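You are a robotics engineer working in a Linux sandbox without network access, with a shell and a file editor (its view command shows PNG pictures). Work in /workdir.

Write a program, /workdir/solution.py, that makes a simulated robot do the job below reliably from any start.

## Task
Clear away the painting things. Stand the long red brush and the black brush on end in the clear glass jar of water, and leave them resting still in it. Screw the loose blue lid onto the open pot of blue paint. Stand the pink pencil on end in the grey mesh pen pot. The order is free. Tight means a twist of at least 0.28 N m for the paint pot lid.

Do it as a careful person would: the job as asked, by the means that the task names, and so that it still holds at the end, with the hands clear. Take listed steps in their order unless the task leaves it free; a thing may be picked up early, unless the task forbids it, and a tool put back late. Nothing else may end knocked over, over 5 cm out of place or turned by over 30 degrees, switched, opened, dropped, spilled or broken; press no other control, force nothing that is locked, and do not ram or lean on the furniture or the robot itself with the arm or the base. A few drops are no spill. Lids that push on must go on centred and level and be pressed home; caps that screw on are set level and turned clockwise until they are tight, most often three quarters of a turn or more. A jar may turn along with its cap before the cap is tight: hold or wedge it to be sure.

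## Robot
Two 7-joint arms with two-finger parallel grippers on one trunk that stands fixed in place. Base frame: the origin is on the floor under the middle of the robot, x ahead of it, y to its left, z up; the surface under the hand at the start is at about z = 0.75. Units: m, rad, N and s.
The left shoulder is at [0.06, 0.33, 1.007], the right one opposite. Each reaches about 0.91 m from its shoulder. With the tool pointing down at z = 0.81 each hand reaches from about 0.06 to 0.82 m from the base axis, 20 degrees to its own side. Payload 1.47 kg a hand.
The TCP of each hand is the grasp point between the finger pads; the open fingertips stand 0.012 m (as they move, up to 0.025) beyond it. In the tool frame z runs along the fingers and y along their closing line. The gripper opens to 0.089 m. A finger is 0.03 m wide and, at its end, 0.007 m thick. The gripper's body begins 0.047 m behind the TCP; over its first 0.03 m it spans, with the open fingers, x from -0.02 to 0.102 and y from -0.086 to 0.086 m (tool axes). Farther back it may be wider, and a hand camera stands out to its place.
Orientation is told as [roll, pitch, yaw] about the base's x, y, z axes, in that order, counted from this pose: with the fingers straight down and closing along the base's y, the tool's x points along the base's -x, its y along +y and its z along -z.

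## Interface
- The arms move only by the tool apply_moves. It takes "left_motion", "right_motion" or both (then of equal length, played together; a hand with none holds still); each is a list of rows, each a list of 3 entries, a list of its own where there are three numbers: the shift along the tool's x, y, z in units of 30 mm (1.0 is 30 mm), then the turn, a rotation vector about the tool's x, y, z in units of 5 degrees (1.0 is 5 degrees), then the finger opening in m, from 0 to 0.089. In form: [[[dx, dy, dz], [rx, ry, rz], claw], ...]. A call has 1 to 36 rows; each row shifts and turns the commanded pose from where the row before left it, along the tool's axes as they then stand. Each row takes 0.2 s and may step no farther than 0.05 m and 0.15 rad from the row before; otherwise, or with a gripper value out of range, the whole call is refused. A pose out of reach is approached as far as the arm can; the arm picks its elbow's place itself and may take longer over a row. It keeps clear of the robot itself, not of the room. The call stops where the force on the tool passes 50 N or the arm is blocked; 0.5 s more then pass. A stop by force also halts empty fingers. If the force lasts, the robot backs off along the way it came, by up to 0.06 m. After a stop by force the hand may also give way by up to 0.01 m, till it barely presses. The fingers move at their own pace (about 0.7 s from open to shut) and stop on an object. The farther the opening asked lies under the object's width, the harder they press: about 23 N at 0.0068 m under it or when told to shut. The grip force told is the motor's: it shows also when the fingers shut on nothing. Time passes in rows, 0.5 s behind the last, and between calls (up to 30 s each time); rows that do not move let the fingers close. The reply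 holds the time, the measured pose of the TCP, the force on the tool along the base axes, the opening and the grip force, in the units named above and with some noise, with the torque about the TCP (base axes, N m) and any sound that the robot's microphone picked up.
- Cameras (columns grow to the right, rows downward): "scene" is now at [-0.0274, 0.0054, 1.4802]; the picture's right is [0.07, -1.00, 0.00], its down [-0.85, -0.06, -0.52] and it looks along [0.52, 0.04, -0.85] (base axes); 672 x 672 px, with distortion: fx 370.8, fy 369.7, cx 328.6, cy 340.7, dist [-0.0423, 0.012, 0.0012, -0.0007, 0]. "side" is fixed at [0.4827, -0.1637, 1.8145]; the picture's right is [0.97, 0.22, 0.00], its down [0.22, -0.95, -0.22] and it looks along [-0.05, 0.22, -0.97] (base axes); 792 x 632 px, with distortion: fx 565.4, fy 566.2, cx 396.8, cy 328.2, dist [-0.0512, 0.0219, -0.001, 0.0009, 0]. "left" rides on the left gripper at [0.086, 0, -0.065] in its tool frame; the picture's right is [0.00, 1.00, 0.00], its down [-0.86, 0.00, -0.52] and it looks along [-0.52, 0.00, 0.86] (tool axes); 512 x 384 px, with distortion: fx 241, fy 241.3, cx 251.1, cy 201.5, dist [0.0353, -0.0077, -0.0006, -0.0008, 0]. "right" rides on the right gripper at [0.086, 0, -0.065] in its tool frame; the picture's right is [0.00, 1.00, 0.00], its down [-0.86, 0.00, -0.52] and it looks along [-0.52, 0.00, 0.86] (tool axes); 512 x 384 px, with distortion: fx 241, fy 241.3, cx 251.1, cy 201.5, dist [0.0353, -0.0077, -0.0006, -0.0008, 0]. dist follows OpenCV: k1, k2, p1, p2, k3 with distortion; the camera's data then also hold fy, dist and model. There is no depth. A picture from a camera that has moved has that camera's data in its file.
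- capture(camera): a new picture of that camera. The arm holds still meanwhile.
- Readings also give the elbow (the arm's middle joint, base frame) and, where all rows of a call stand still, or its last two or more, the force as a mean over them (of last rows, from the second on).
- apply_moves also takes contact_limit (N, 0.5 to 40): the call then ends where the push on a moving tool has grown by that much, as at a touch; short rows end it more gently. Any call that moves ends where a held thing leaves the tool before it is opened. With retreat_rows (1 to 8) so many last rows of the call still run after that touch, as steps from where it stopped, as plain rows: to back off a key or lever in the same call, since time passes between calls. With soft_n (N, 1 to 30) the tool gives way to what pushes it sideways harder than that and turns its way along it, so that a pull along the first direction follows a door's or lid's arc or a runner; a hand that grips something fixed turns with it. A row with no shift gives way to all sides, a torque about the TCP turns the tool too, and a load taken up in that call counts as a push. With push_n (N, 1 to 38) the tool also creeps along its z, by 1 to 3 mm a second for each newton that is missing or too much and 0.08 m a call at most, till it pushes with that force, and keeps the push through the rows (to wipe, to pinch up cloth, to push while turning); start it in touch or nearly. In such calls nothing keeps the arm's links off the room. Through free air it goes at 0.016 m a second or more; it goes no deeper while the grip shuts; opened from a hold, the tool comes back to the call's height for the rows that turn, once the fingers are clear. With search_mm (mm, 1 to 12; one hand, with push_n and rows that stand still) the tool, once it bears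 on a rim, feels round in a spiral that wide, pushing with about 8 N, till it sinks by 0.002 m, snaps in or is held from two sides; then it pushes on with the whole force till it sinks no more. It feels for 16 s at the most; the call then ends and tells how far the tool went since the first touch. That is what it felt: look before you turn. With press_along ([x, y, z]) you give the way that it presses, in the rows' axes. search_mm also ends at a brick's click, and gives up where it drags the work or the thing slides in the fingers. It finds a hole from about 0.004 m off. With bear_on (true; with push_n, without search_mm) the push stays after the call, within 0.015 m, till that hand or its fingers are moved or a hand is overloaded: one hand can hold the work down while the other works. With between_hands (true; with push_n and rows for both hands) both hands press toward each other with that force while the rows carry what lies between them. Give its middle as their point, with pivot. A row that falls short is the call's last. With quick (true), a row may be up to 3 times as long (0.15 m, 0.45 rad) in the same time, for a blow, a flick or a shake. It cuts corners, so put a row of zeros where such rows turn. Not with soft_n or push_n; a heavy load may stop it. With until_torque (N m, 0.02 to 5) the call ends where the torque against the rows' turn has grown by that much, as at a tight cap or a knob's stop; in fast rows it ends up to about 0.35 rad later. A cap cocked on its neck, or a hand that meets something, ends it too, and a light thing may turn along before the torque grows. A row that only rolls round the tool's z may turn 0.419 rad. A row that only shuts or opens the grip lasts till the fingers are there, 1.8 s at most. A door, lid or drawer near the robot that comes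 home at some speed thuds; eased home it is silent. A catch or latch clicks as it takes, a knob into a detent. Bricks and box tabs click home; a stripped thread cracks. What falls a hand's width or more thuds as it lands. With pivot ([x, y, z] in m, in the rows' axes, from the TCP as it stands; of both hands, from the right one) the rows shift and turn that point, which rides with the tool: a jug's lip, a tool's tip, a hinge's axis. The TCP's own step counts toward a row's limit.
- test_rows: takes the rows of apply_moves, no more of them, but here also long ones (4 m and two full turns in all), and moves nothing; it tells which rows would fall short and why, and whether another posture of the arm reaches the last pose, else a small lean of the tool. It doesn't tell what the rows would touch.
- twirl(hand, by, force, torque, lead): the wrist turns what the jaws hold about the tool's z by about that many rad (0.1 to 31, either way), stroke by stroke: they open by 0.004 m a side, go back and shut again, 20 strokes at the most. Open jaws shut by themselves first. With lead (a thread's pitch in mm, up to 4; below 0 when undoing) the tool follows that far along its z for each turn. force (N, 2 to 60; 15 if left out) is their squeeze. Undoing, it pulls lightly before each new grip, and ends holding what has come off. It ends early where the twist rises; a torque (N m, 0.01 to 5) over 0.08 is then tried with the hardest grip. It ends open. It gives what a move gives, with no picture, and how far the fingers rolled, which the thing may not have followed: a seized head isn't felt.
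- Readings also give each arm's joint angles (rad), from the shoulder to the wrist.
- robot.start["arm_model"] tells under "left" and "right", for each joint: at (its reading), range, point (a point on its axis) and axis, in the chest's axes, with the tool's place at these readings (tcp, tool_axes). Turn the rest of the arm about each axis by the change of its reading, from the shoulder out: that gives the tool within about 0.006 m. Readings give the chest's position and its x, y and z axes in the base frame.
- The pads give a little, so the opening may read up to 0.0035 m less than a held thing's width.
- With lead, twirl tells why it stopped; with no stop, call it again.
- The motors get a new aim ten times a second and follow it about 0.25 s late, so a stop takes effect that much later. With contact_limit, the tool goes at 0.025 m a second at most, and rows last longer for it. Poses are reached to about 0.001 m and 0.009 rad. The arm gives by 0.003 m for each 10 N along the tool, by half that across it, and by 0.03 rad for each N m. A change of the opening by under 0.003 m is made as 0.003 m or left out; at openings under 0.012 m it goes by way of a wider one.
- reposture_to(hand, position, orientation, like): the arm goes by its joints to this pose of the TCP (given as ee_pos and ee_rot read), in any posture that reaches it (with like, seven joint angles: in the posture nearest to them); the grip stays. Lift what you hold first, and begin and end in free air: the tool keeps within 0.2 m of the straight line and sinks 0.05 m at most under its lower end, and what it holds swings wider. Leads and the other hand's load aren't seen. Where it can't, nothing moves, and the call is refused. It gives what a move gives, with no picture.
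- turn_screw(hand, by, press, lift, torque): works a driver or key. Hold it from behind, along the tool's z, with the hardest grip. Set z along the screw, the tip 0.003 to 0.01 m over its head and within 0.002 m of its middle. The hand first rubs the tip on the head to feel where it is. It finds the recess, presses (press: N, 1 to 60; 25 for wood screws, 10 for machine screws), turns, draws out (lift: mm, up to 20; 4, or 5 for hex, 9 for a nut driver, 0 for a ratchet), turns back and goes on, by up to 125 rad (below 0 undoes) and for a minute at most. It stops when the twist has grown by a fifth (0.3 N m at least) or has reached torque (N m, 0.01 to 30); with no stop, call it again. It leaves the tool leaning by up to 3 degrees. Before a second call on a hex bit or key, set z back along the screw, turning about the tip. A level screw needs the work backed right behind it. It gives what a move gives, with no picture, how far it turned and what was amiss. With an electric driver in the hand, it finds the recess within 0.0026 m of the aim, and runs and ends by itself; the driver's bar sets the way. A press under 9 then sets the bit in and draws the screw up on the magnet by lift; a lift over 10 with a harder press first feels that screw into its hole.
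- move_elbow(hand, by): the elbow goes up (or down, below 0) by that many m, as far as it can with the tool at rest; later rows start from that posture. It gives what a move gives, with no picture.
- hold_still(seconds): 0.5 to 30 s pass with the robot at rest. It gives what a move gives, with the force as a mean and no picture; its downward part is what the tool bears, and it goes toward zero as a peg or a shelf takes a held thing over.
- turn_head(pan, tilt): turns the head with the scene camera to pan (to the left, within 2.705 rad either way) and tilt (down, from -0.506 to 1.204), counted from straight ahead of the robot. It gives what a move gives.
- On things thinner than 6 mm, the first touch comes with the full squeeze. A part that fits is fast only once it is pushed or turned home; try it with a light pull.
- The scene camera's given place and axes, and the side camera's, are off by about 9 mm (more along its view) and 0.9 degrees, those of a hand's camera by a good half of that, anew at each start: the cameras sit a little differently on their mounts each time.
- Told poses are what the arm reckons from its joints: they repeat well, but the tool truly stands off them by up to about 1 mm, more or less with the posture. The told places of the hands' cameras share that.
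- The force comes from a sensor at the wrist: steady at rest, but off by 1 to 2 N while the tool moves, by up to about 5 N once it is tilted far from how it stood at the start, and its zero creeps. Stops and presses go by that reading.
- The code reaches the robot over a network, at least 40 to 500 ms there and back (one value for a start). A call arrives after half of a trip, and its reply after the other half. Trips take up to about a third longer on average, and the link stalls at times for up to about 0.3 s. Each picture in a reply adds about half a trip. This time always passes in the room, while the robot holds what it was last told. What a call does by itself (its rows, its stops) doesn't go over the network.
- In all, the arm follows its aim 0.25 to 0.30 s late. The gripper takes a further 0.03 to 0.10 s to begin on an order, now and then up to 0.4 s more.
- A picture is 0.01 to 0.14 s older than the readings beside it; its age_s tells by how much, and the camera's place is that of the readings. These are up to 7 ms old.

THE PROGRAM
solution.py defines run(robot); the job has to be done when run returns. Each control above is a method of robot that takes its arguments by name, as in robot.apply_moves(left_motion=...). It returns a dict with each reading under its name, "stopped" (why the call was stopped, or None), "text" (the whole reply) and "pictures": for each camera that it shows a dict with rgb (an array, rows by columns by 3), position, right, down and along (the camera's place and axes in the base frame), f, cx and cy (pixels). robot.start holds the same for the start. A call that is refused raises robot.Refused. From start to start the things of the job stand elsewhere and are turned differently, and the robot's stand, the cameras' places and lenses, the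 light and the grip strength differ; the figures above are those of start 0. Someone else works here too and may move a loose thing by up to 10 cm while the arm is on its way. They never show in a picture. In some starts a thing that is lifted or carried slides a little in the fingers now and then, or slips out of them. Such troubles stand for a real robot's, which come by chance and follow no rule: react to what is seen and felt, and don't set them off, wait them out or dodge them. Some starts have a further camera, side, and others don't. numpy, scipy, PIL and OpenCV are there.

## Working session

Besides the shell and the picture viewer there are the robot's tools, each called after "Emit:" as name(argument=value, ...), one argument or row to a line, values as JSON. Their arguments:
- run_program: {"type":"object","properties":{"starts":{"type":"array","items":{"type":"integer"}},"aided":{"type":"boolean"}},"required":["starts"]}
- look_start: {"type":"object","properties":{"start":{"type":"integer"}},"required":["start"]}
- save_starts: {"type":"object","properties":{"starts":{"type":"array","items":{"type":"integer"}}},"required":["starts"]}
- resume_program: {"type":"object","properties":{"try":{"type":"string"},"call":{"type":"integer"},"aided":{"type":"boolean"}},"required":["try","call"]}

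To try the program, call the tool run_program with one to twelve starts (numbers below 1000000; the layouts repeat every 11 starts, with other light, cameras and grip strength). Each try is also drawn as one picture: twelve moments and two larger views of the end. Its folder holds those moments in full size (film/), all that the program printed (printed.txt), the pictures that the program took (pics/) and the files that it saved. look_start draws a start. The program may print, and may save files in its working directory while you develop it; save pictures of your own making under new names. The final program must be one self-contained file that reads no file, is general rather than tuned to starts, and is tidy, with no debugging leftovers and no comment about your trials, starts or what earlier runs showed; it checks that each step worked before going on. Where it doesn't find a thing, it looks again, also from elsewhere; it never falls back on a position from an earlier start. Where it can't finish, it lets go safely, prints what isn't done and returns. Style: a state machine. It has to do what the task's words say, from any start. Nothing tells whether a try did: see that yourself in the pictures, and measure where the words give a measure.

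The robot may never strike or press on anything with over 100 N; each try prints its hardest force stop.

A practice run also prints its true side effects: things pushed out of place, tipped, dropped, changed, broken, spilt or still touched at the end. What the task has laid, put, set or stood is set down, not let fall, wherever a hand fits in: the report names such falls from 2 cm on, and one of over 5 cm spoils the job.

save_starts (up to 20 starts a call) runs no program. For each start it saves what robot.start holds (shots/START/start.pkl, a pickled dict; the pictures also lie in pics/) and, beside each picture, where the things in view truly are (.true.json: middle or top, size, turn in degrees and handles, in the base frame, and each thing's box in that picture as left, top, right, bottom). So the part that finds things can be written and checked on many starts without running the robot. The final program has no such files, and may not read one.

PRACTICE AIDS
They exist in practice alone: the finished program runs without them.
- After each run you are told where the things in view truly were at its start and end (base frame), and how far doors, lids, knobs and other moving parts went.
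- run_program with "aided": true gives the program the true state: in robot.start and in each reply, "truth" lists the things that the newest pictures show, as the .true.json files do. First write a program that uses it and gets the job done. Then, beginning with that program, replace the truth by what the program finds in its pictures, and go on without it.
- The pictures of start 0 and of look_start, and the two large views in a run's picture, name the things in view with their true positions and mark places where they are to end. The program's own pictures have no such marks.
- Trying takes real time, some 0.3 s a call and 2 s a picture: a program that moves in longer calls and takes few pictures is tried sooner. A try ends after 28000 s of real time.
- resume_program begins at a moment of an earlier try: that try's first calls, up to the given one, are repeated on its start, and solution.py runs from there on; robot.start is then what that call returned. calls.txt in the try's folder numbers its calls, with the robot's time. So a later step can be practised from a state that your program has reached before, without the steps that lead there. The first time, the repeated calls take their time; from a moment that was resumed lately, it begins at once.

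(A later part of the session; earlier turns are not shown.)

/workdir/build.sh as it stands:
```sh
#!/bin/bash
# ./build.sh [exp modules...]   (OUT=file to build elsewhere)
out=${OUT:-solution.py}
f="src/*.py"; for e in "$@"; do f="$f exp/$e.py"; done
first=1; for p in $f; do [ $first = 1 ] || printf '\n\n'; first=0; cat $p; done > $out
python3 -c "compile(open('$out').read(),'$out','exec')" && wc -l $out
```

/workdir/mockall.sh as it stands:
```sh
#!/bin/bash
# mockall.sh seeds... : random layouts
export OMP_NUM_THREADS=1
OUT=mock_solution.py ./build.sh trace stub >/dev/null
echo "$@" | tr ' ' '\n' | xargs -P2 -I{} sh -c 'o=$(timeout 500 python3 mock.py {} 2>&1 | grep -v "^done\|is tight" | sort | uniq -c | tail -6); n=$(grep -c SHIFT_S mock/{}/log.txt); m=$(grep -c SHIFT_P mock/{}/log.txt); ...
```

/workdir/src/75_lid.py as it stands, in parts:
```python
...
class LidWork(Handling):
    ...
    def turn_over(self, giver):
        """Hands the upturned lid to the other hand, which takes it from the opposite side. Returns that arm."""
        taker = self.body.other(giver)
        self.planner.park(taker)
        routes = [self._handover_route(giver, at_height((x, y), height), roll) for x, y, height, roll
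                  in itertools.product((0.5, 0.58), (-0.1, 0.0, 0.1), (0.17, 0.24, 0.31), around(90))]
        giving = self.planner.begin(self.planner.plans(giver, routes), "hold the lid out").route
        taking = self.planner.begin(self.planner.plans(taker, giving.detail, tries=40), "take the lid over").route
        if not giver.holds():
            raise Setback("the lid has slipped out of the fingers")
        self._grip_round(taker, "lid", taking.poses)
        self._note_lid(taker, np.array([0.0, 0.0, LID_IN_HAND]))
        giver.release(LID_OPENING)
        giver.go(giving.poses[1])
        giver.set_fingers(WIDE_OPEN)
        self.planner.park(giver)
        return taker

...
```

```bash
cd /workdir; cat >> exp/stub.py <<'E'
def is_hollow(view,centre):
    import os
    if os.environ.get('FLIP') and 'flipped' not in DEV: DEV['flipped']=1; return True
    return False
E
FLIP=1 ./mockall.sh 1 2 3 4 5 6 7 8; grep -h -A3 TURN_LID mock/[1-8]/log.txt | cut -c1-150; ./build.sh trace inject
```

```text
1:  1 if self.travel(plan, choosy and arm.load is not None) and (len(poses) < 2 or arm.reaches(*poses[1:])):; 1 try: rep=v(**kw); 1 /workdir/mock_solution.py:2093: UserWarning: Gimbal lock detected. Setting third angle to zero since it is not possible to uniquely determine all angles.; 1 /workdir/mock_solution.py:634: UserWarning: Gimbal lock detected. Setting third angle to zero since it is not possible to uniquely determine all angles.; 1 seed 1 cpu 11 over edge 0/229 min 0.07 y 0.32 z 0.39; shifts 0/0 
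3:  1 if self.travel(plan, choosy and arm.load is not None) and (len(poses) < 2 or arm.reaches(*poses[1:])):; 1 try: rep=v(**kw); 1 /workdir/mock_solution.py:2093: UserWarning: Gimbal lock detected. Setting third angle to zero since it is not possible to uniquely determine all angles.; 1 /workdir/mock_solution.py:634: UserWarning: Gimbal lock detected. Setting third angle to zero since it is not possible to uniquely determine all angles.; 1 seed 3 cpu 11 over edge 22/199 min 0.01 y 0.30 z 0.37; shifts 0/0 
4:  1 return all(arm.swing(via) for via in way[:-1]) and arm.swing(goal, plan.route.poses[0]); 1 try: rep=v(**kw); 1 /workdir/mock_solution.py:2093: UserWarning: Gimbal lock detected. Setting third angle to zero since it is not possible to uniquely determine all angles.; 1 /workdir/mock_solution.py:625: UserWarning: Gimbal lock detected. Setting third angle to zero since it is not possible to uniquely determine all angles.; 1 /workdir/mock_solution.py:634: UserWarning: Gimbal lock detected. Setting third angle to zero since it is not possible to uniquely determine all angles.; 1 seed 4 cpu 10 over edge 10/227 min 0.01 y 0.50 z 0.39; shifts 0/0 
2:  1 if self.travel(plan, choosy and arm.load is not None) and (len(poses) < 2 or arm.reaches(*poses[1:])):; 1 try: rep=v(**kw); 1 /workdir/mock_solution.py:2093: UserWarning: Gimbal lock detected. Setting third angle to zero since it is not possible to uniquely determine all angles.; 1 /workdir/mock_solution.py:634: UserWarning: Gimbal lock detected. Setting third angle to zero since it is not possible to uniquely determine all angles.; 1 SEAT_LID: found no way to get the lid over the pot; 1 seed 2 cpu 33 over edge 11/290 min 0.02 y 0.38 z 0.41; shifts 1/1   87.0    noplan get the lid over the pot 0 [] []
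5:  1 return all(arm.swing(via) for via in way[:-1]) and arm.swing(goal, plan.route.poses[0]); 1 try: rep=v(**kw); 1 /workdir/mock_solution.py:2093: UserWarning: Gimbal lock detected. Setting third angle to zero since it is not possible to uniquely determine all angles.; 1 /workdir/mock_solution.py:625: UserWarning: Gimbal lock detected. Setting third angle to zero since it is not possible to uniquely determine all angles.; 1 /workdir/mock_solution.py:634: UserWarning: Gimbal lock detected. Setting third angle to zero since it is not possible to uniquely determine all angles.; 1 seed 5 cpu 10 over edge 0/234 min 0.03 y 0.28 z 0.29; shifts 0/0 
6:  1 return all(arm.swing(via) for via in way[:-1]) and arm.swing(goal, plan.route.poses[0]); 1 try: rep=v(**kw); 1 /workdir/mock_solution.py:2093: UserWarning: Gimbal lock detected. Setting third angle to zero since it is not possible to uniquely determine all angles.; 1 /workdir/mock_solution.py:625: UserWarning: Gimbal lock detected. Setting third angle to zero since it is not possible to uniquely determine all angles.; 1 /workdir/mock_solution.py:634: UserWarning: Gimbal lock detected. Setting third angle to zero since it is not possible to uniquely determine all angles.; 1 seed 6 cpu 10 over edge 0/223 min 0.04 y 0.42 z 0.37; shifts 0/0 
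7:  1 if self.travel(plan, choosy and arm.load is not None) and (len(poses) < 2 or arm.reaches(*poses[1:])):; 1 try: rep=v(**kw); 1 /workdir/mock_solution.py:2093: UserWarning: Gimbal lock detected. Setting third angle to zero since it is not possible to uniquely determine all angles.; 1 /workdir/mock_solution.py:634: UserWarning: Gimbal lock detected. Setting third angle to zero since it is not possible to uniquely determine all angles.; 1 seed 7 cpu 12 over edge 8/256 min 0.01 y 0.42 z 0.29; shifts 1/0 
8:  1 if self.travel(plan, choosy and arm.load is not None) and (len(poses) < 2 or arm.reaches(*poses[1:])):; 1 try: rep=v(**kw); 1 /workdir/mock_solution.py:2093: UserWarning: Gimbal lock detected. Setting third angle to zero since it is not possible to uniquely determine all angles.; 1 /workdir/mock_solution.py:634: UserWarning: Gimbal lock detected. Setting third angle to zero since it is not possible to uniquely determine all angles.; 1 SEAT_LID: found no way to get the lid over the pot; 1 seed 8 cpu 33 over edge 13/268 min 0.01 y 0.48 z 0.37; shifts 0/1  102.5    noplan get the lid over the pot 0 [] []
  54.7 TURN_LID_OVER lid call 50 cpu 3
  58.7    plan hold the lid out left n 48 rank 0 cost 1.79 route 1.44 [0.5    0.0236 0.99  ]
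  63.3    plan take the lid over right n 2 rank 0 cost 0.47 route 0.00 [ 0.5    -0.1115  0.99  ]
  74.7 SEAT_LID lid call 63 cpu 3
--
  69.4 TURN_LID_OVER lid call 63 cpu 22
  73.0    plan hold the lid out left n 48 rank 0 cost 1.73 route 1.37 [0.5    0.1236 0.92  ]
  75.7    plan take the lid over right n 2 rank 0 cost 0.91 route 0.30 [ 0.5    -0.0115  0.92  ]
  87.0 SEAT_LID lid call 76 cpu 22
--
  54.5 TURN_LID_OVER lid call 50 cpu 3
  57.0    plan hold the lid out left n 48 rank 0 cost 1.68 route 1.33 [0.5    0.1236 0.92  ]
  59.7    plan take the lid over right n 2 rank 0 cost 0.84 route 0.21 [ 0.5    -0.0115  0.92  ]
  70.9 SEAT_LID lid call 62 cpu 3
--
  54.6 TURN_LID_OVER lid call 50 cpu 3
  58.5    plan hold the lid out left n 48 rank 0 cost 1.79 route 1.44 [0.5    0.0236 0.99  ]
  63.1    plan take the lid over right n 2 rank 0 cost 0.47 route 0.00 [ 0.5    -0.1115  0.99  ]
  74.4 SEAT_LID lid call 63 cpu 3
--
  53.9 TURN_LID_OVER lid call 50 cpu 3
  58.8    plan hold the lid out left n 48 rank 0 cost 1.53 route 1.02 [0.58   0.0236 0.92  ]
  61.4    plan take the lid over right n 2 rank 0 cost 0.59 route 0.03 [ 0.58   -0.1115  0.92  ]
  72.7 SEAT_LID lid call 64 cpu 3
--
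  55.0 TURN_LID_OVER lid call 50 cpu 3
  57.5    plan hold the lid out left n 48 rank 0 cost 1.54 route 1.02 [0.58   0.0236 0.92  ]
  62.1    plan take the lid over right n 1 rank 0 cost 0.62 route 0.00 [ 0.58   -0.1115  0.92  ]
  73.3 SEAT_LID lid call 62 cpu 3
--
  54.2 TURN_LID_OVER lid call 50 cpu 3
  56.9    plan hold the lid out left n 48 rank 0 cost 1.79 route 1.44 [0.5    0.0236 0.99  ]
  59.5    plan take the lid over right n 2 rank 0 cost 0.37 route 0.00 [ 0.5    -0.1115  0.99  ]
  70.9 SEAT_LID lid call 62 cpu 3
--
  84.8 TURN_LID_OVER lid call 78 cpu 22
  88.5    plan hold the lid out right n 48 rank 0 cost 1.90 route 1.56 [ 0.5    -0.1236  0.99  ]
  91.2    plan take the lid over left n 2 rank 0 cost 0.66 route 0.12 [0.5    0.0115 0.99  ]
 102.5 SEAT_LID lid call 91 cpu 22
2232 solution.py
```

```bash
cd /workdir; sed -i 's/(0.17, 0.24, 0.31), around(90))\]/(0.17, 0.24, 0.31), around(90, 45))]/' src/75_lid.py; FLIP=1 ./mockall.sh 1 3 4 5; grep -h -A2 TURN_LID mock/[1345]/log.txt | cut -c1-150; ./build.sh trace inject
```

```text
1:  1 seed 1 cpu 11 over edge 0/227 min 0.08 y 0.31 z 0.39; shifts 0/0 
3:  1 seed 3 cpu 12 over edge 21/231 min 0.01 y 0.30 z 0.37; shifts 0/0 
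5:  1 seed 5 cpu 11 over edge 0/225 min 0.03 y 0.27 z 0.29; shifts 0/0 
4:  1 seed 4 cpu 11 over edge 14/227 min 0.01 y 0.50 z 0.39; shifts 0/0 
  54.7 TURN_LID_OVER lid call 50 cpu 3
  58.7    plan hold the lid out left n 44 rank 0 cost 1.78 route 1.44 [0.5    0.0236 0.99  ]
  61.3    plan take the lid over right n 2 rank 0 cost 0.37 route 0.00 [ 0.5    -0.1115  0.99  ]
--
  54.5 TURN_LID_OVER lid call 50 cpu 3
  57.0    plan hold the lid out left n 45 rank 0 cost 1.68 route 1.33 [0.5    0.1236 0.92  ]
  59.8    plan take the lid over right n 2 rank 0 cost 0.82 route 0.21 [ 0.5    -0.0115  0.92  ]
--
  54.6 TURN_LID_OVER lid call 50 cpu 3
  58.3    plan hold the lid out left n 45 rank 0 cost 1.80 route 1.54 [0.5    0.1236 0.99  ]
  61.1    plan take the lid over right n 2 rank 0 cost 0.54 route 0.00 [ 0.5    -0.0115  0.99  ]
--
  53.9 TURN_LID_OVER lid call 50 cpu 3
  58.8    plan hold the lid out left n 44 rank 0 cost 1.72 route 1.20 [0.58   0.0236 0.92  ]
  62.6    plan take the lid over right n 1 rank 0 cost 0.78 route 0.18 [ 0.58   -0.1115  0.92  ]
2232 solution.py
```

Emit:
run_program(
  starts=[34,35,36,37,38,39,40,41,42,43,44],
  aided=true,
)

```text
start 34: the program ran to its end; ended at 403 s after 225 calls; force stops 0; side effects: none; picture: runs/019_start34/film.png
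truly, at the start (base frame, m): art brush middle [0.589, 0.292, 0.755], turned -98.0 degrees; rinsing jar middle [0.496, -0.029, 0.794], turned -99.0 degrees; paste brush middle [0.503, -0.431, 0.754], turned -5.0 degrees; paint pot middle [0.642, 0.085, 0.775], turned 151.0 degrees; coloured pencil middle [0.697, -0.035, 0.753], turned -33.0 degrees; pen pot middle [0.566, -0.221, 0.799], turned -149.0 degrees; paint pot lid middle [0.5, 0.15, 0.756], turned -90.0 degrees; paper swim ring middle [0.685, -0.265, 0.75], its own corners [[0.674, -0.254, 0.75], [0.674, -0.276, 0.75], [0.696, -0.276, 0.75], [0.696, -0.254, 0.75]], 100% lying open; paper swim ring middle [0.68, -0.335, 0.75], its own corners [[0.669, -0.324, 0.75], [0.669, -0.346, 0.75], [0.691, -0.346, 0.75], [0.691, -0.325, 0.75]], 100% lying open
truly, at the end (base frame, m): art brush middle [0.589, 0.292, 0.755], turned -98.0 degrees; rinsing jar middle [0.496, -0.029, 0.794], turned -99.0 degrees; paste brush middle [0.503, -0.431, 0.754], turned -5.0 degrees; paint pot middle [0.642, 0.079, 0.775], turned 123.0 degrees; coloured pencil middle [0.697, -0.035, 0.753], turned -33.0 degrees; pen pot middle [0.566, -0.221, 0.799], turned -149.0 degrees
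truly, parts that move: black binder clip upper wire turns from 0 (shut) to 160 (open) degrees: -0 at the start, -0 to -0 on the way, -0 at the end; black binder clip jaw turns from 0 (shut) to 38 (open) degrees: -0 at the start, -0 to -0 on the way, -0 at the end; black binder clip lower wire turns from 0 (shut) to 160 (open) degrees: -0 at the start, -0 to -0 on the way, -0 at the end; hot glue rod slides from 0 (shut) to 45 (open) mm: 0 at the start, 0 to 0 on the way, 0 at the end
fault flip
SEAT_LID: injected flip
SEAT_LID: found no way to get the lid over the pot
the lid is tight at a twist of 0.48 N m
done: screw the lid tight onto the paint pot

start 35: the program ran to its end; ended at 392 s after 257 calls; force stops 0; side effects: none; picture: runs/019_start35/film.png
truly, at the start (base frame, m): art brush middle [0.624, 0.241, 0.755], turned 137.0 degrees; rinsing jar middle [0.669, -0.089, 0.794], turned 104.0 degrees; paste brush middle [0.63, -0.512, 0.754], turned -43.0 degrees; paint pot middle [0.555, -0.061, 0.775], turned 73.0 degrees; coloured pencil middle [0.746, -0.196, 0.753], turned -27.0 degrees; pen pot middle [0.604, -0.33, 0.799], turned -2.0 degrees; paint pot lid middle [0.55, 0.1, 0.756], turned -90.0 degrees; paper swim ring middle [0.735, -0.315, 0.75], its own corners [[0.724, -0.304, 0.75], [0.724, -0.326, 0.75], [0.746, -0.326, 0.75], [0.746, -0.304, 0.75]], 100% lying open; paper swim ring middle [0.73, -0.385, 0.75], its own corners [[0.719, -0.374, 0.75], [0.719, -0.396, 0.75], [0.741, -0.396, 0.75], [0.741, -0.375, 0.75]], 100% lying open
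truly, at the end (base frame, m): art brush middle [0.624, 0.241, 0.755], turned 137.0 degrees; rinsing jar middle [0.669, -0.089, 0.794], turned 104.0 degrees; paste brush middle [0.63, -0.512, 0.754], turned -43.0 degrees; paint pot middle [0.543, -0.073, 0.775], turned 77.0 degrees; coloured pencil middle [0.746, -0.196, 0.753], turned -27.0 degrees; pen pot middle [0.604, -0.33, 0.799], turned -2.0 degrees
truly, parts that move: black binder clip jaw turns from 0 (shut) to 38 (open) degrees: -0 at the start, -0 to -0 on the way, -0 at the end; black binder clip upper wire turns from 0 (shut) to 160 (open) degrees: -0 at the start, -0 to -0 on the way, -0 at the end; black binder clip lower wire turns from 0 (shut) to 160 (open) degrees: -0 at the start, -0 to -0 on the way, -0 at the end
fault off3
SEAT_LID: injected off3
TIGHTEN: the closed pot is not where it was
TIGHTEN: the fingers did not close on the paint pot
the lid is tight at a twist of 0.47 N m
done: screw the lid tight onto the paint pot

start 36: the program ran to its end; ended at 303 s after 184 calls; force stops 0; side effects: none; picture: runs/019_start36/film.png
truly, at the start (base frame, m): art brush middle [0.564, 0.3, 0.755], turned 51.0 degrees; rinsing jar middle [0.695, -0.025, 0.794], turned -170.0 degrees; paste brush middle [0.542, -0.378, 0.754], turned 133.0 degrees; paint pot middle [0.435, -0.009, 0.775], turned 68.0 degrees; coloured pencil middle [0.688, -0.178, 0.753], turned -143.0 degrees; pen pot middle [0.417, -0.242, 0.799], turned 93.0 degrees; paint pot lid middle [0.5, 0.15, 0.756], turned -90.0 degrees; paper swim ring middle [0.685, -0.265, 0.75], its own corners [[0.674, -0.254, 0.75], [0.674, -0.276, 0.75], [0.696, -0.276, 0.75], [0.696, -0.254, 0.75]], 100%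 lying open; paper swim ring middle [0.68, -0.335, 0.75], its own corners [[0.669, -0.324, 0.75], [0.669, -0.346, 0.75], [0.691, -0.346, 0.75], [0.691, -0.325, 0.75]], 100% lying open
truly, at the end (base frame, m): art brush middle [0.564, 0.3, 0.755], turned 51.0 degrees; rinsing jar middle [0.695, -0.025, 0.794], turned -170.0 degrees; paste brush middle [0.542, -0.378, 0.754], turned 133.0 degrees; paint pot middle [0.442, -0.008, 0.775], turned 50.0 degrees; coloured pencil middle [0.688, -0.178, 0.753], turned -143.0 degrees; pen pot middle [0.417, -0.242, 0.799], turned 93.0 degrees
truly, parts that move: black binder clip upper wire turns from 0 (shut) to 160 (open) degrees: -0 at the start, -0 to -0 on the way, -0 at the end; black binder clip jaw turns from 0 (shut) to 38 (open) degrees: -0 at the start, -0 to -0 on the way, -0 at the end; black binder clip lower wire turns from 0 (shut) to 160 (open) degrees: -0 at the start, -0 to -0 on the way, -0 at the end; hot glue rod slides from 0 (shut) to 45 (open) mm: 0 at the start, 0 to 0 on the way, 0 at the end; glue gun switch slides from 0 (shut) to 8 (open) mm: 0 at the start, 0 to 0 on the way, 0 at the end
fault off6
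SEAT_LID: injected off6
the lid is tight at a twist of 0.47 N m
done: screw the lid tight onto the paint pot

start 37: the program ran to its end; ended at 372 s after 201 calls; force stops 0; side effects: none; picture: runs/019_start37/film.png
truly, at the start (base frame, m): art brush middle [0.595, 0.184, 0.755], turned -14.0 degrees; rinsing jar middle [0.506, -0.05, 0.794], turned -168.0 degrees; paste brush middle [0.641, -0.309, 0.754], turned 35.0 degrees; paint pot middle [0.68, 0.031, 0.775], turned 68.0 degrees; coloured pencil middle [0.724, -0.159, 0.753], turned 3.0 degrees; pen pot middle [0.499, -0.211, 0.799], turned -76.0 degrees; paint pot lid middle [0.55, 0.1, 0.756], turned -90.0 degrees
truly, at the end (base frame, m): art brush middle [0.595, 0.184, 0.755], turned -14.0 degrees; rinsing jar middle [0.506, -0.05, 0.794], turned -168.0 degrees; paste brush middle [0.641, -0.309, 0.754], turned 35.0 degrees; paint pot middle [0.68, 0.029, 0.775], turned 55.0 degrees; coloured pencil middle [0.724, -0.159, 0.753], turned 3.0 degrees; pen pot middle [0.499, -0.211, 0.799], turned -76.0 degrees
truly, parts that move: black binder clip jaw turns from 0 (shut) to 38 (open) degrees: -0 at the start, -0 to -0 on the way, -0 at the end; black binder clip upper wire turns from 0 (shut) to 160 (open) degrees: -0 at the start, -0 to -0 on the way, -0 at the end; black binder clip lower wire turns from 0 (shut) to 160 (open) degrees: -0 at the start, -0 to -0 on the way, -0 at the end
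fault off12
SEAT_LID: injected off12
SEAT_LID: found no way to get the lid over the pot
the lid is tight at a twist of 0.46 N m
done: screw the lid tight onto the paint pot

start 38: the program ran to its end; ended at 331 s after 245 calls; force stops 0; side effects: none; picture: runs/019_start38/film.png
truly, at the start (base frame, m): art brush middle [0.538, 0.423, 0.755], turned 93.0 degrees; rinsing jar middle [0.601, 0.029, 0.794], turned 52.0 degrees; paste brush middle [0.446, -0.266, 0.754], turned -133.0 degrees; paint pot middle [0.462, 0.041, 0.775], turned 94.0 degrees; coloured pencil middle [0.693, -0.139, 0.753], turned 5.0 degrees; pen pot middle [0.441, -0.092, 0.799], turned -64.0 degrees; paint pot lid middle [0.5, 0.2, 0.756], turned -90.0 degrees
truly, at the end (base frame, m): art brush middle [0.538, 0.423, 0.755], turned 93.0 degrees; rinsing jar middle [0.601, 0.029, 0.794], turned 52.0 degrees; paste brush middle [0.446, -0.266, 0.754], turned -133.0 degrees; paint pot middle [0.463, 0.054, 0.775], turned 98.0 degrees; coloured pencil middle [0.693, -0.139, 0.753], turned 5.0 degrees; pen pot middle [0.441, -0.092, 0.799], turned -64.0 degrees
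truly, parts that move: black binder clip upper wire turns from 0 (shut) to 160 (open) degrees: -0 at the start, -0 to -0 on the way, -0 at the end; black binder clip jaw turns from 0 (shut) to 38 (open) degrees: -0 at the start, -0 to -0 on the way, -0 at the end; black binder clip lower wire turns from 0 (shut) to 160 (open) degrees: -0 at the start, -0 to -0 on the way, -0 at the end
fault seated
SEAT_LID: injected seated
the lid is tight at a twist of 0.48 N m
done: screw the lid tight onto the paint pot

start 39: the program ran to its end; ended at 256 s after 181 calls; force stops 0; side effects: none; picture: runs/019_start39/film.png
truly, at the start (base frame, m): art brush middle [0.656, 0.194, 0.755], turned -4.0 degrees; rinsing jar middle [0.533, -0.192, 0.794], turned 69.0 degrees; paste brush middle [0.517, -0.507, 0.754], turned -15.0 degrees; paint pot middle [0.529, -0.029, 0.775], turned 31.0 degrees; coloured pencil middle [0.752, -0.223, 0.753], turned 66.0 degrees; pen pot middle [0.607, -0.412, 0.799], turned 81.0 degrees; paint pot lid middle [0.55, 0.1, 0.756], turned -90.0 degrees
truly, at the end (base frame, m): art brush middle [0.656, 0.194, 0.755], turned -4.0 degrees; rinsing jar middle [0.533, -0.192, 0.794], turned 69.0 degrees; paste brush middle [0.517, -0.507, 0.754], turned -15.0 degrees; paint pot middle [0.532, -0.035, 0.775], turned 1.0 degrees; coloured pencil middle [0.752, -0.223, 0.753], turned 66.0 degrees; pen pot middle [0.607, -0.412, 0.799], turned 81.0 degrees
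truly, parts that move: black binder clip jaw turns from 0 (shut) to 38 (open) degrees: -0 at the start, -0 to -0 on the way, -0 at the end; black binder clip upper wire turns from 0 (shut) to 160 (open) degrees: -0 at the start, -0 to -0 on the way, -0 at the end; black binder clip lower wire turns from 0 (shut) to 160 (open) degrees: -0 at the start, -0 to -0 on the way, -0 at the end
fault lean
SEAT_LID: the lid is no longer in the hand
the lid is tight at a twist of 0.49 N m
done: screw the lid tight onto the paint pot

start 40: the program ran to its end; ended at 343 s after 235 calls; force stops 0; side effects: none; picture: runs/019_start40/film.png
truly, at the start (base frame, m): art brush middle [0.589, 0.325, 0.755], turned 140.0 degrees; rinsing jar middle [0.541, 0.112, 0.794], turned -32.0 degrees; paste brush middle [0.349, -0.348, 0.754], turned 99.0 degrees; paint pot middle [0.375, 0.041, 0.775], turned -140.0 degrees; coloured pencil middle [0.6, -0.134, 0.753], turned -138.0 degrees; pen pot middle [0.421, -0.175, 0.799], turned 29.0 degrees; paint pot lid middle [0.45, 0.15, 0.756], turned -90.0 degrees
truly, at the end (base frame, m): art brush middle [0.589, 0.325, 0.755], turned 140.0 degrees; rinsing jar middle [0.541, 0.112, 0.794], turned -32.0 degrees; paste brush middle [0.349, -0.348, 0.754], turned 99.0 degrees; paint pot middle [0.362, 0.038, 0.775], turned 161.0 degrees; coloured pencil middle [0.6, -0.134, 0.753], turned -138.0 degrees; pen pot middle [0.421, -0.175, 0.799], turned 29.0 degrees
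truly, parts that move: black binder clip upper wire turns from 0 (shut) to 160 (open) degrees: -0 at the start, -0 to -0 on the way, -0 at the end; black binder clip jaw turns from 0 (shut) to 38 (open) degrees: -0 at the start, -0 to -0 on the way, -0 at the end; black binder clip lower wire turns from 0 (shut) to 160 (open) degrees: -0 at the start, -0 to -0 on the way, -0 at the end
fault flip
SEAT_LID: injected flip
the lid is tight at a twist of 0.46 N m
done: screw the lid tight onto the paint pot

start 41: the program ran to its end; ended at 338 s after 183 calls; force stops 0; side effects: none; picture: runs/019_start41/film.png
truly, at the start (base frame, m): art brush middle [0.516, 0.374, 0.755], turned -162.0 degrees; rinsing jar middle [0.548, 0.021, 0.794], turned -39.0 degrees; paste brush middle [0.371, -0.052, 0.754], turned 53.0 degrees; paint pot middle [0.392, 0.093, 0.775], turned 125.0 degrees; coloured pencil middle [0.605, -0.087, 0.753], turned 2.0 degrees; pen pot middle [0.457, -0.271, 0.799], turned 2.0 degrees; paint pot lid middle [0.45, 0.2, 0.756], turned -90.0 degrees
truly, at the end (base frame, m): art brush middle [0.516, 0.374, 0.755], turned -162.0 degrees; rinsing jar middle [0.548, 0.021, 0.794], turned -39.0 degrees; paste brush middle [0.371, -0.052, 0.754], turned 53.0 degrees; paint pot middle [0.394, 0.095, 0.775], turned 122.0 degrees; coloured pencil middle [0.605, -0.087, 0.753], turned 2.0 degrees; pen pot middle [0.457, -0.271, 0.799], turned 2.0 degrees
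truly, parts that move: black binder clip upper wire turns from 0 (shut) to 160 (open) degrees: -0 at the start, -0 to -0 on the way, -0 at the end; black binder clip jaw turns from 0 (shut) to 38 (open) degrees: -0 at the start, -0 to -0 on the way, -0 at the end; black binder clip lower wire turns from 0 (shut) to 160 (open) degrees: -0 at the start, -0 to -0 on the way, -0 at the end; hot glue rod slides from 0 (shut) to 45 (open) mm: 0 at the start, 0 to 0 on the way, 0 at the end; glue gun trigger slides from 0 (shut) to 10 (open) mm: -0 at the start, -0 to -0 on the way, -0 at the end
fault off3
SEAT_LID: injected off3
the lid is tight at a twist of 0.44 N m
done: screw the lid tight onto the paint pot

start 42: the program ran to its end; ended at 264 s after 168 calls; force stops 0; side effects: none; picture: runs/019_start42/film.png
truly, at the start (base frame, m): art brush middle [0.544, 0.334, 0.755], turned 170.0 degrees; rinsing jar middle [0.631, 0.051, 0.794], turned 173.0 degrees; paste brush middle [0.531, -0.249, 0.754], turned 71.0 degrees; paint pot middle [0.483, 0.069, 0.775], turned 36.0 degrees; coloured pencil middle [0.673, -0.076, 0.753], turned 60.0 degrees; pen pot middle [0.376, -0.125, 0.799], turned 66.0 degrees; paint pot lid middle [0.45, 0.2, 0.756], turned -90.0 degrees; paper swim ring middle [0.635, -0.215, 0.75], its own corners [[0.624, -0.204, 0.75], [0.624, -0.226, 0.75], [0.646, -0.226, 0.75], [0.646, -0.204, 0.75]], 100% lying open; paper swim ring middle [0.63, -0.285, 0.75], its own corners [[0.619, -0.274, 0.75], [0.619, -0.296, 0.75], [0.641, -0.296, 0.75], [0.641, -0.275, 0.75]], 100% lying open
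truly, at the end (base frame, m): art brush middle [0.544, 0.334, 0.755], turned 170.0 degrees; rinsing jar middle [0.631, 0.051, 0.794], turned 173.0 degrees; paste brush middle [0.531, -0.249, 0.754], turned 71.0 degrees; paint pot middle [0.487, 0.069, 0.775], turned 26.0 degrees; coloured pencil middle [0.673, -0.076, 0.753], turned 60.0 degrees; pen pot middle [0.376, -0.125, 0.799], turned 66.0 degrees
truly, parts that move: black binder clip upper wire turns from 0 (shut) to 160 (open) degrees: -0 at the start, -0 to -0 on the way, -0 at the end; black binder clip jaw turns from 0 (shut) to 38 (open) degrees: -0 at the start, -0 to -0 on the way, -0 at the end; black binder clip lower wire turns from 0 (shut) to 160 (open) degrees: -0 at the start, -0 to -0 on the way, -0 at the end; hot glue rod slides from 0 (shut) to 45 (open) mm: 0 at the start, 0 to 0 on the way, 0 at the end; glue gun switch slides from 0 (shut) to 8 (open) mm: 0 at the start, 0 to 0 on the way, 0 at the end
fault off6
SEAT_LID: injected off6
the lid is tight at a twist of 0.47 N m
done: screw the lid tight onto the paint pot

start 43: the program ran to its end; ended at 315 s after 203 calls; force stops 0; side effects: none; picture: runs/019_start43/film.png
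truly, at the start (base frame, m): art brush middle [0.444, 0.431, 0.755], turned -44.0 degrees; rinsing jar middle [0.501, 0.025, 0.794], turned 127.0 degrees; paste brush middle [0.644, -0.319, 0.754], turned -178.0 degrees; paint pot middle [0.639, 0.13, 0.775], turned 135.0 degrees; coloured pencil middle [0.656, -0.124, 0.753], turned 136.0 degrees; pen pot middle [0.486, -0.323, 0.799], turned -103.0 degrees; paper swim ring middle [0.685, -0.215, 0.75], its own corners [[0.674, -0.204, 0.75], [0.674, -0.226, 0.75], [0.696, -0.226, 0.75], [0.696, -0.204, 0.75]], 100% lying open; paint pot lid middle [0.5, 0.2, 0.756], turned -90.0 degrees; paper swim ring middle [0.68, -0.285, 0.75], its own corners [[0.669, -0.274, 0.75], [0.669, -0.296, 0.75], [0.691, -0.296, 0.75], [0.691, -0.275, 0.75]], 100% lying open
truly, at the end (base frame, m): art brush middle [0.444, 0.431, 0.755], turned -44.0 degrees; rinsing jar middle [0.501, 0.025, 0.794], turned 127.0 degrees; paste brush middle [0.644, -0.319, 0.754], turned -178.0 degrees; paint pot middle [0.64, 0.126, 0.775], turned 120.0 degrees; coloured pencil middle [0.656, -0.124, 0.753], turned 136.0 degrees; pen pot middle [0.486, -0.323, 0.799], turned -103.0 degrees
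truly, parts that move: black binder clip upper wire turns from 0 (shut) to 160 (open) degrees: -0 at the start, -0 to -0 on the way, -0 at the end; black binder clip jaw turns from 0 (shut) to 38 (open) degrees: -0 at the start, -0 to -0 on the way, -0 at the end; black binder clip lower wire turns from 0 (shut) to 160 (open) degrees: -0 at the start, -0 to -0 on the way, -0 at the end; hot glue rod slides from 0 (shut) to 45 (open) mm: 0 at the start, 0 to 0 on the way, 0 at the end; glue gun switch slides from 0 (shut) to 8 (open) mm: 0 at the start, 0 to 0 on the way, 0 at the end
fault off12
SEAT_LID: injected off12
SEAT_LID: found no way to get the lid over the pot
the lid is tight at a twist of 0.47 N m
done: screw the lid tight onto the paint pot

start 44: the program ran to its end; ended at 356 s after 210 calls; force stops 0; side effects: none; picture: runs/019_start44/film.png
truly, at the start (base frame, m): art brush middle [0.508, 0.383, 0.755], turned 42.0 degrees; rinsing jar middle [0.44, 0.105, 0.794], turned 127.0 degrees; paste brush middle [0.569, -0.177, 0.754], turned 178.0 degrees; paint pot middle [0.689, 0.089, 0.775], turned 27.0 degrees; coloured pencil middle [0.718, -0.114, 0.753], turned -123.0 degrees; pen pot middle [0.574, -0.26, 0.799], turned -142.0 degrees; paint pot lid middle [0.5, 0.2, 0.756], turned -90.0 degrees
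truly, at the end (base frame, m): art brush middle [0.508, 0.383, 0.755], turned 42.0 degrees; rinsing jar middle [0.44, 0.105, 0.794], turned 127.0 degrees; paste brush middle [0.569, -0.177, 0.754], turned 178.0 degrees; paint pot middle [0.692, 0.085, 0.775], turned 3.0 degrees; coloured pencil middle [0.718, -0.114, 0.753], turned -123.0 degrees; pen pot middle [0.574, -0.26, 0.799], turned -142.0 degrees
truly, parts that move: black binder clip upper wire turns from 0 (shut) to 160 (open) degrees: -0 at the start, -0 to -0 on the way, -0 at the end; black binder clip jaw turns from 0 (shut) to 38 (open) degrees: -0 at the start, -0 to -0 on the way, -0 at the end; black binder clip lower wire turns from 0 (shut) to 160 (open) degrees: -0 at the start, -0 to -0 on the way, -0 at the end; hot glue rod slides from 0 (shut) to 45 (open) mm: 0 at the start, 0 to 0 on the way, 0 at the end; glue gun trigger slides from 0 (shut) to 10 (open) mm: -0 at the start, -0 to -0 on the way, -0 at the end
fault drop3
SEAT_LID: injected drop3
SEAT_LID: found no way to get the lid over the pot
the lid is tight at a twist of 0.50 N m
done: screw the lid tight onto the paint pot
```

```bash
cd /workdir; grep -H weight runs/019_*/log.txt | cut -c6-; for s in 35 38; do echo "=== $s"; awk '/injected/{f=1} f' runs/019_start$s/log.txt | grep -v '  view\|CHOOSE\|CALIB\|scene' | cut -c1-200 | head -48; done; echo; grep -h "gripped lid.*lean 90\|sound" runs/019_*/log.txt;  awk '/SEAT_LID/{f=1} f' runs/019_start40/log.txt | grep -v '  view\|CHOOSE\|CALIB\|scene' | cut -c1-200 | tail -32
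```

```text
019_start35/log.txt: 111.1        weight 0.1
019_start35/log.txt: 120.1        weight 1.3
019_start38/log.txt: 122.7        weight 0.1
019_start38/log.txt: 132.2        weight 0.9
019_start41/log.txt: 135.5        weight -0.2
019_start41/log.txt: 146.0        weight 0.2
=== 35
  77.7 !! Setback('injected off3')
  77.7 RECOVER lid call 55 cpu 11
  89.0 SURVEY lid call 60 cpu 11
  99.9 INSPECT_LID lid call 69 cpu 17
 107.7    plan reach the closed pot right n 48 rank 0 cost 0.34 route 0.01 [5.4978 0.     0.    ]
 107.7        refresh closed pot True closed pot [-3.   2.7]
 107.7        fit_lid z 46.5 tilt 19.3 from guess [-3.2  3.7 -7.5] err [ -5.8   5.7 -11.5] lid-pot true [4. 3.]
 111.1        weight 0.1
 117.0        gripped lid 0.0479 lean 0 [ 0.3 -0.3  1.2]
 120.1        weight 1.3
 126.2 TIGHTEN lid call 84 cpu 18
 135.7        refresh closed pot False closed pot [0. 0.]
 135.7 !! Setback('the closed pot is not where it was')
 135.7 RECOVER lid call 91 cpu 19
 146.7 SURVEY lid call 97 cpu 19
 162.9 INSPECT_LID lid call 107 cpu 26
 176.6    plan reach the closed pot left n 48 rank 0 cost 0.48 route 0.01 [0.2618 0.     0.    ]
 176.6        refresh closed pot True closed pot [-4.  -6.2]
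 176.6        fit_lid z 59.0 tilt 2.6 from guess [3.  1.3 5. ] err [ 1.3  1.3 -1. ] lid-pot true [-4.  0.]
 176.6        is_hollow False
 176.6 TIGHTEN lid call 112 cpu 27
 194.6        refresh closed pot True closed pot [ 5.4 11.3]
 200.3    stopped apply_moves 123 stopped in row 1 (left hand): the held thing left the tool; the commanded pose is now the measured one
 201.6 !! Setback('the fingers did not close on the paint pot')
 201.6 RECOVER lid call 123 cpu 28
 221.6 SURVEY lid call 129 cpu 28
 237.9 INSPECT_LID lid call 139 cpu 34
 246.6    plan reach the closed pot right n 48 rank 0 cost 0.33 route 0.03 [1.8326 0.     0.    ]
 246.6        refresh closed pot True closed pot [ 0.7 -2. ]
 246.6        fit_lid z 56.0 tilt 0.1 from guess [-0.3  1.4  2. ] err [ 0.1 -0.3  0. ] lid-pot true [0. 0.]
 246.6        is_hollow False
 246.6 TIGHTEN lid call 143 cpu 35
 259.4        refresh closed pot True closed pot [-0.6  5.5]
 266.3        refresh closed pot True closed pot [-0.4  0.5]
 354.3        twist 57 turner [ 0.08  0.08  0.08  0.07 -0.01  0.06  0.14  0.25  0.32  0.37  0.41  0.46] holder [-0.15 -0.13 -0.15 -0.13 -0.06 -0.08 -0.17 -0.27 -0.34 -0.42 -0.46 -0.54]
 361.0        fit_lid z 53.1 tilt 0.6 from guess [ 1.3 -4.3 -0.9] err [ 0.3  1.4 -0.9] lid-pot true [0. 0.]
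 361.0        is_hollow False
 361.0 SURVEY lid call 241 cpu 37
 377.3 FINISH lid call 251 cpu 44
 377.3 RECOVER lid call 251 cpu 44
 391.6 END cpu 44
=== 38
  83.9 !! Setback('injected seated')
  83.9 RECOVER lid call 61 cpu 11
  99.0 SURVEY lid call 66 cpu 11
 110.0 INSPECT_LID lid call 75 cpu 18
 120.2    plan reach the closed pot left n 48 rank 0 cost 0.24 route 0.01 [0. 0. 0.]
 120.2        refresh closed pot True closed pot [-1.  -0.2]
 122.7        weight 0.1
 129.2        gripped lid 0.0471 lean 0 [-0.3  0.3  0.4]
 132.2        weight 0.9
 138.3 TIGHTEN lid call 90 cpu 19
 150.1        refresh closed pot True closed pot [-0.6 14.9]
 156.8        refresh closed pot True closed pot [-1.2  2. ]
 285.2        twist 76 turner [ 0.03 -0.    0.05  0.03  0.16  0.17  0.01  0.24  0.3   0.34  0.39  0.47] holder [-0.01 -0.01 -0.05 -0.07 -0.17 -0.17  0.02 -0.24 -0.27 -0.4  -0.38 -0.48]
 292.6        fit_lid z 53.3 tilt 0.8 from guess [ 4.  -4.7 -0.7] err [-0.6  1.  -0.7] lid-pot true [0. 0.]
 292.6        is_hollow False
 292.6 SURVEY lid call 229 cpu 21
 312.4 FINISH lid call 239 cpu 27
 312.4 RECOVER lid call 239 cpu 27
 330.6 END cpu 28

  97.2        gripped lid 0.0472 lean 90 [ 1.4 -0.9  0. ]
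 188.8        gripped lid 0.0476 lean 90 [ 1.9 -0.3  1.1]
 157.3        gripped lid 0.0468 lean 90 [ 0.7 -0.1  1.1]
 158.2        gripped lid 0.0481 lean 90 [ 2.9 -0.8  0.9]
  82.5        gripped lid 0.0469 lean 90 [0.3 0.  0. ]
 154.6        gripped lid 0.0473 lean 90 [0.5 0.8 0.1]
 140.9        gripped lid 0.0472 lean 90 [ 2.2 -0.5  0.9]
 135.4        gripped lid 0.0481 lean 90 [-2.3 -1.1  0.2]
 153.1        gripped lid 0.0483 lean 90 [-0.5 -3.1 -1.1]
 160.9 SEAT_LID lid call 106 cpu 20
 164.9    plan get the lid over the pot left n 37 rank 0 cost -3.20 route -3.47 3.490658503988659
 164.9        fit_lid z 140.1 tilt 2.3 from guess [1.1 2.1 1.4] err [1.4 1.8 2.1] lid-pot true [ 0. -1.]
 164.9        refresh open pot True open pot [-0.5  1.6]
 175.4        touch sank 2.3 calls 5 F [0.7 0.4 4.5] at [-2.3 25. ]
 175.4        fit_lid z 61.1 tilt 0.9 from guess [-3.9 -1.5 -3.2] err [-3.4 -0.2 -0.9] lid-pot true [ 0. -1.]
 176.8        fit_lid z 140.4 tilt 1.9 from guess [3.5 0.5 2.2] err [0.6 0.5 1.4] lid-pot true [-1. -1.]
 176.8        refresh open pot True open pot [ 0. -0.]
 187.6        touch sank 3.1 calls 5 F [-1.  -0.3  4.3] at [ -6.8 -13.6]
 187.6        fit_lid z 61.3 tilt 1.1 from guess [-3.7 -0.3 -1.8] err [-3.5  0.7 -0.7] lid-pot true [1. 0.]
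 189.0        fit_lid z 139.8 tilt 1.9 from guess [4.5 0.8 2.6] err [0.9 1.5 1.8] lid-pot true [1. 0.]
 189.0        refresh open pot True open pot [0.1 0.1]
 199.8        touch sank 3.1 calls 5 F [-1.  -0.3  4.6] at [-4.3 15.2]
 199.8        fit_lid z 60.8 tilt 0.8 from guess [-4.8 -1.  -3. ] err [-3.1 -0.1 -1.2] lid-pot true [-1. -1.]
 201.2        fit_lid z 139.9 tilt 2.2 from guess [4.6 0.7 2.6] err [1.1 1.4 1.9] lid-pot true [ 0. -1.]
 201.2        refresh open pot True open pot [-0.8  0.6]
 210.4        touch sank 3.4 calls 5 F [-0.6 -0.2  4.6] at [  6.7 -13.3]
 210.4        fit_lid z 61.0 tilt 1.4 from guess [-4.3 -1.  -2.5] err [-3.1  0.6 -1. ] lid-pot true [-1.  0.]
 227.4        fit_lid z 55.5 tilt 0.7 from guess [-0.  0. -0.] err [-2.8  0.3 -1.5] lid-pot true [-1.  0.]
 227.4 START_THREAD lid call 156 cpu 22
 239.8        fit_lid z 54.4 tilt 0.3 from guess [-3.1  2.3  0.4] err [ 0.8  0.9 -0.6] lid-pot true [0. 0.]
 239.8        is_hollow False
 239.8 TIGHTEN lid call 162 cpu 22
 254.2        refresh closed pot True closed pot [-0.3 -0.1]
 261.0        refresh closed pot True closed pot [0.1 0.7]
 305.1        twist 27 turner [0.01 0.04 0.04 0.07 0.21 0.2  0.19 0.   0.32 0.36 0.4  0.46] holder [-0.04 -0.06 -0.06 -0.1  -0.2  -0.21 -0.19 -0.02 -0.35 -0.38 -0.45 -0.49]
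 312.0        fit_lid z 52.3 tilt 0.7 from guess [ 0.2 -0.5 -1.7] err [ 0.9  1.  -1.7] lid-pot true [0. 0.]
 312.0        is_hollow False
 312.0 SURVEY lid call 219 cpu 24
 327.8 FINISH lid call 229 cpu 30
 327.8 RECOVER lid call 229 cpu 30
 342.7 END cpu 30
```

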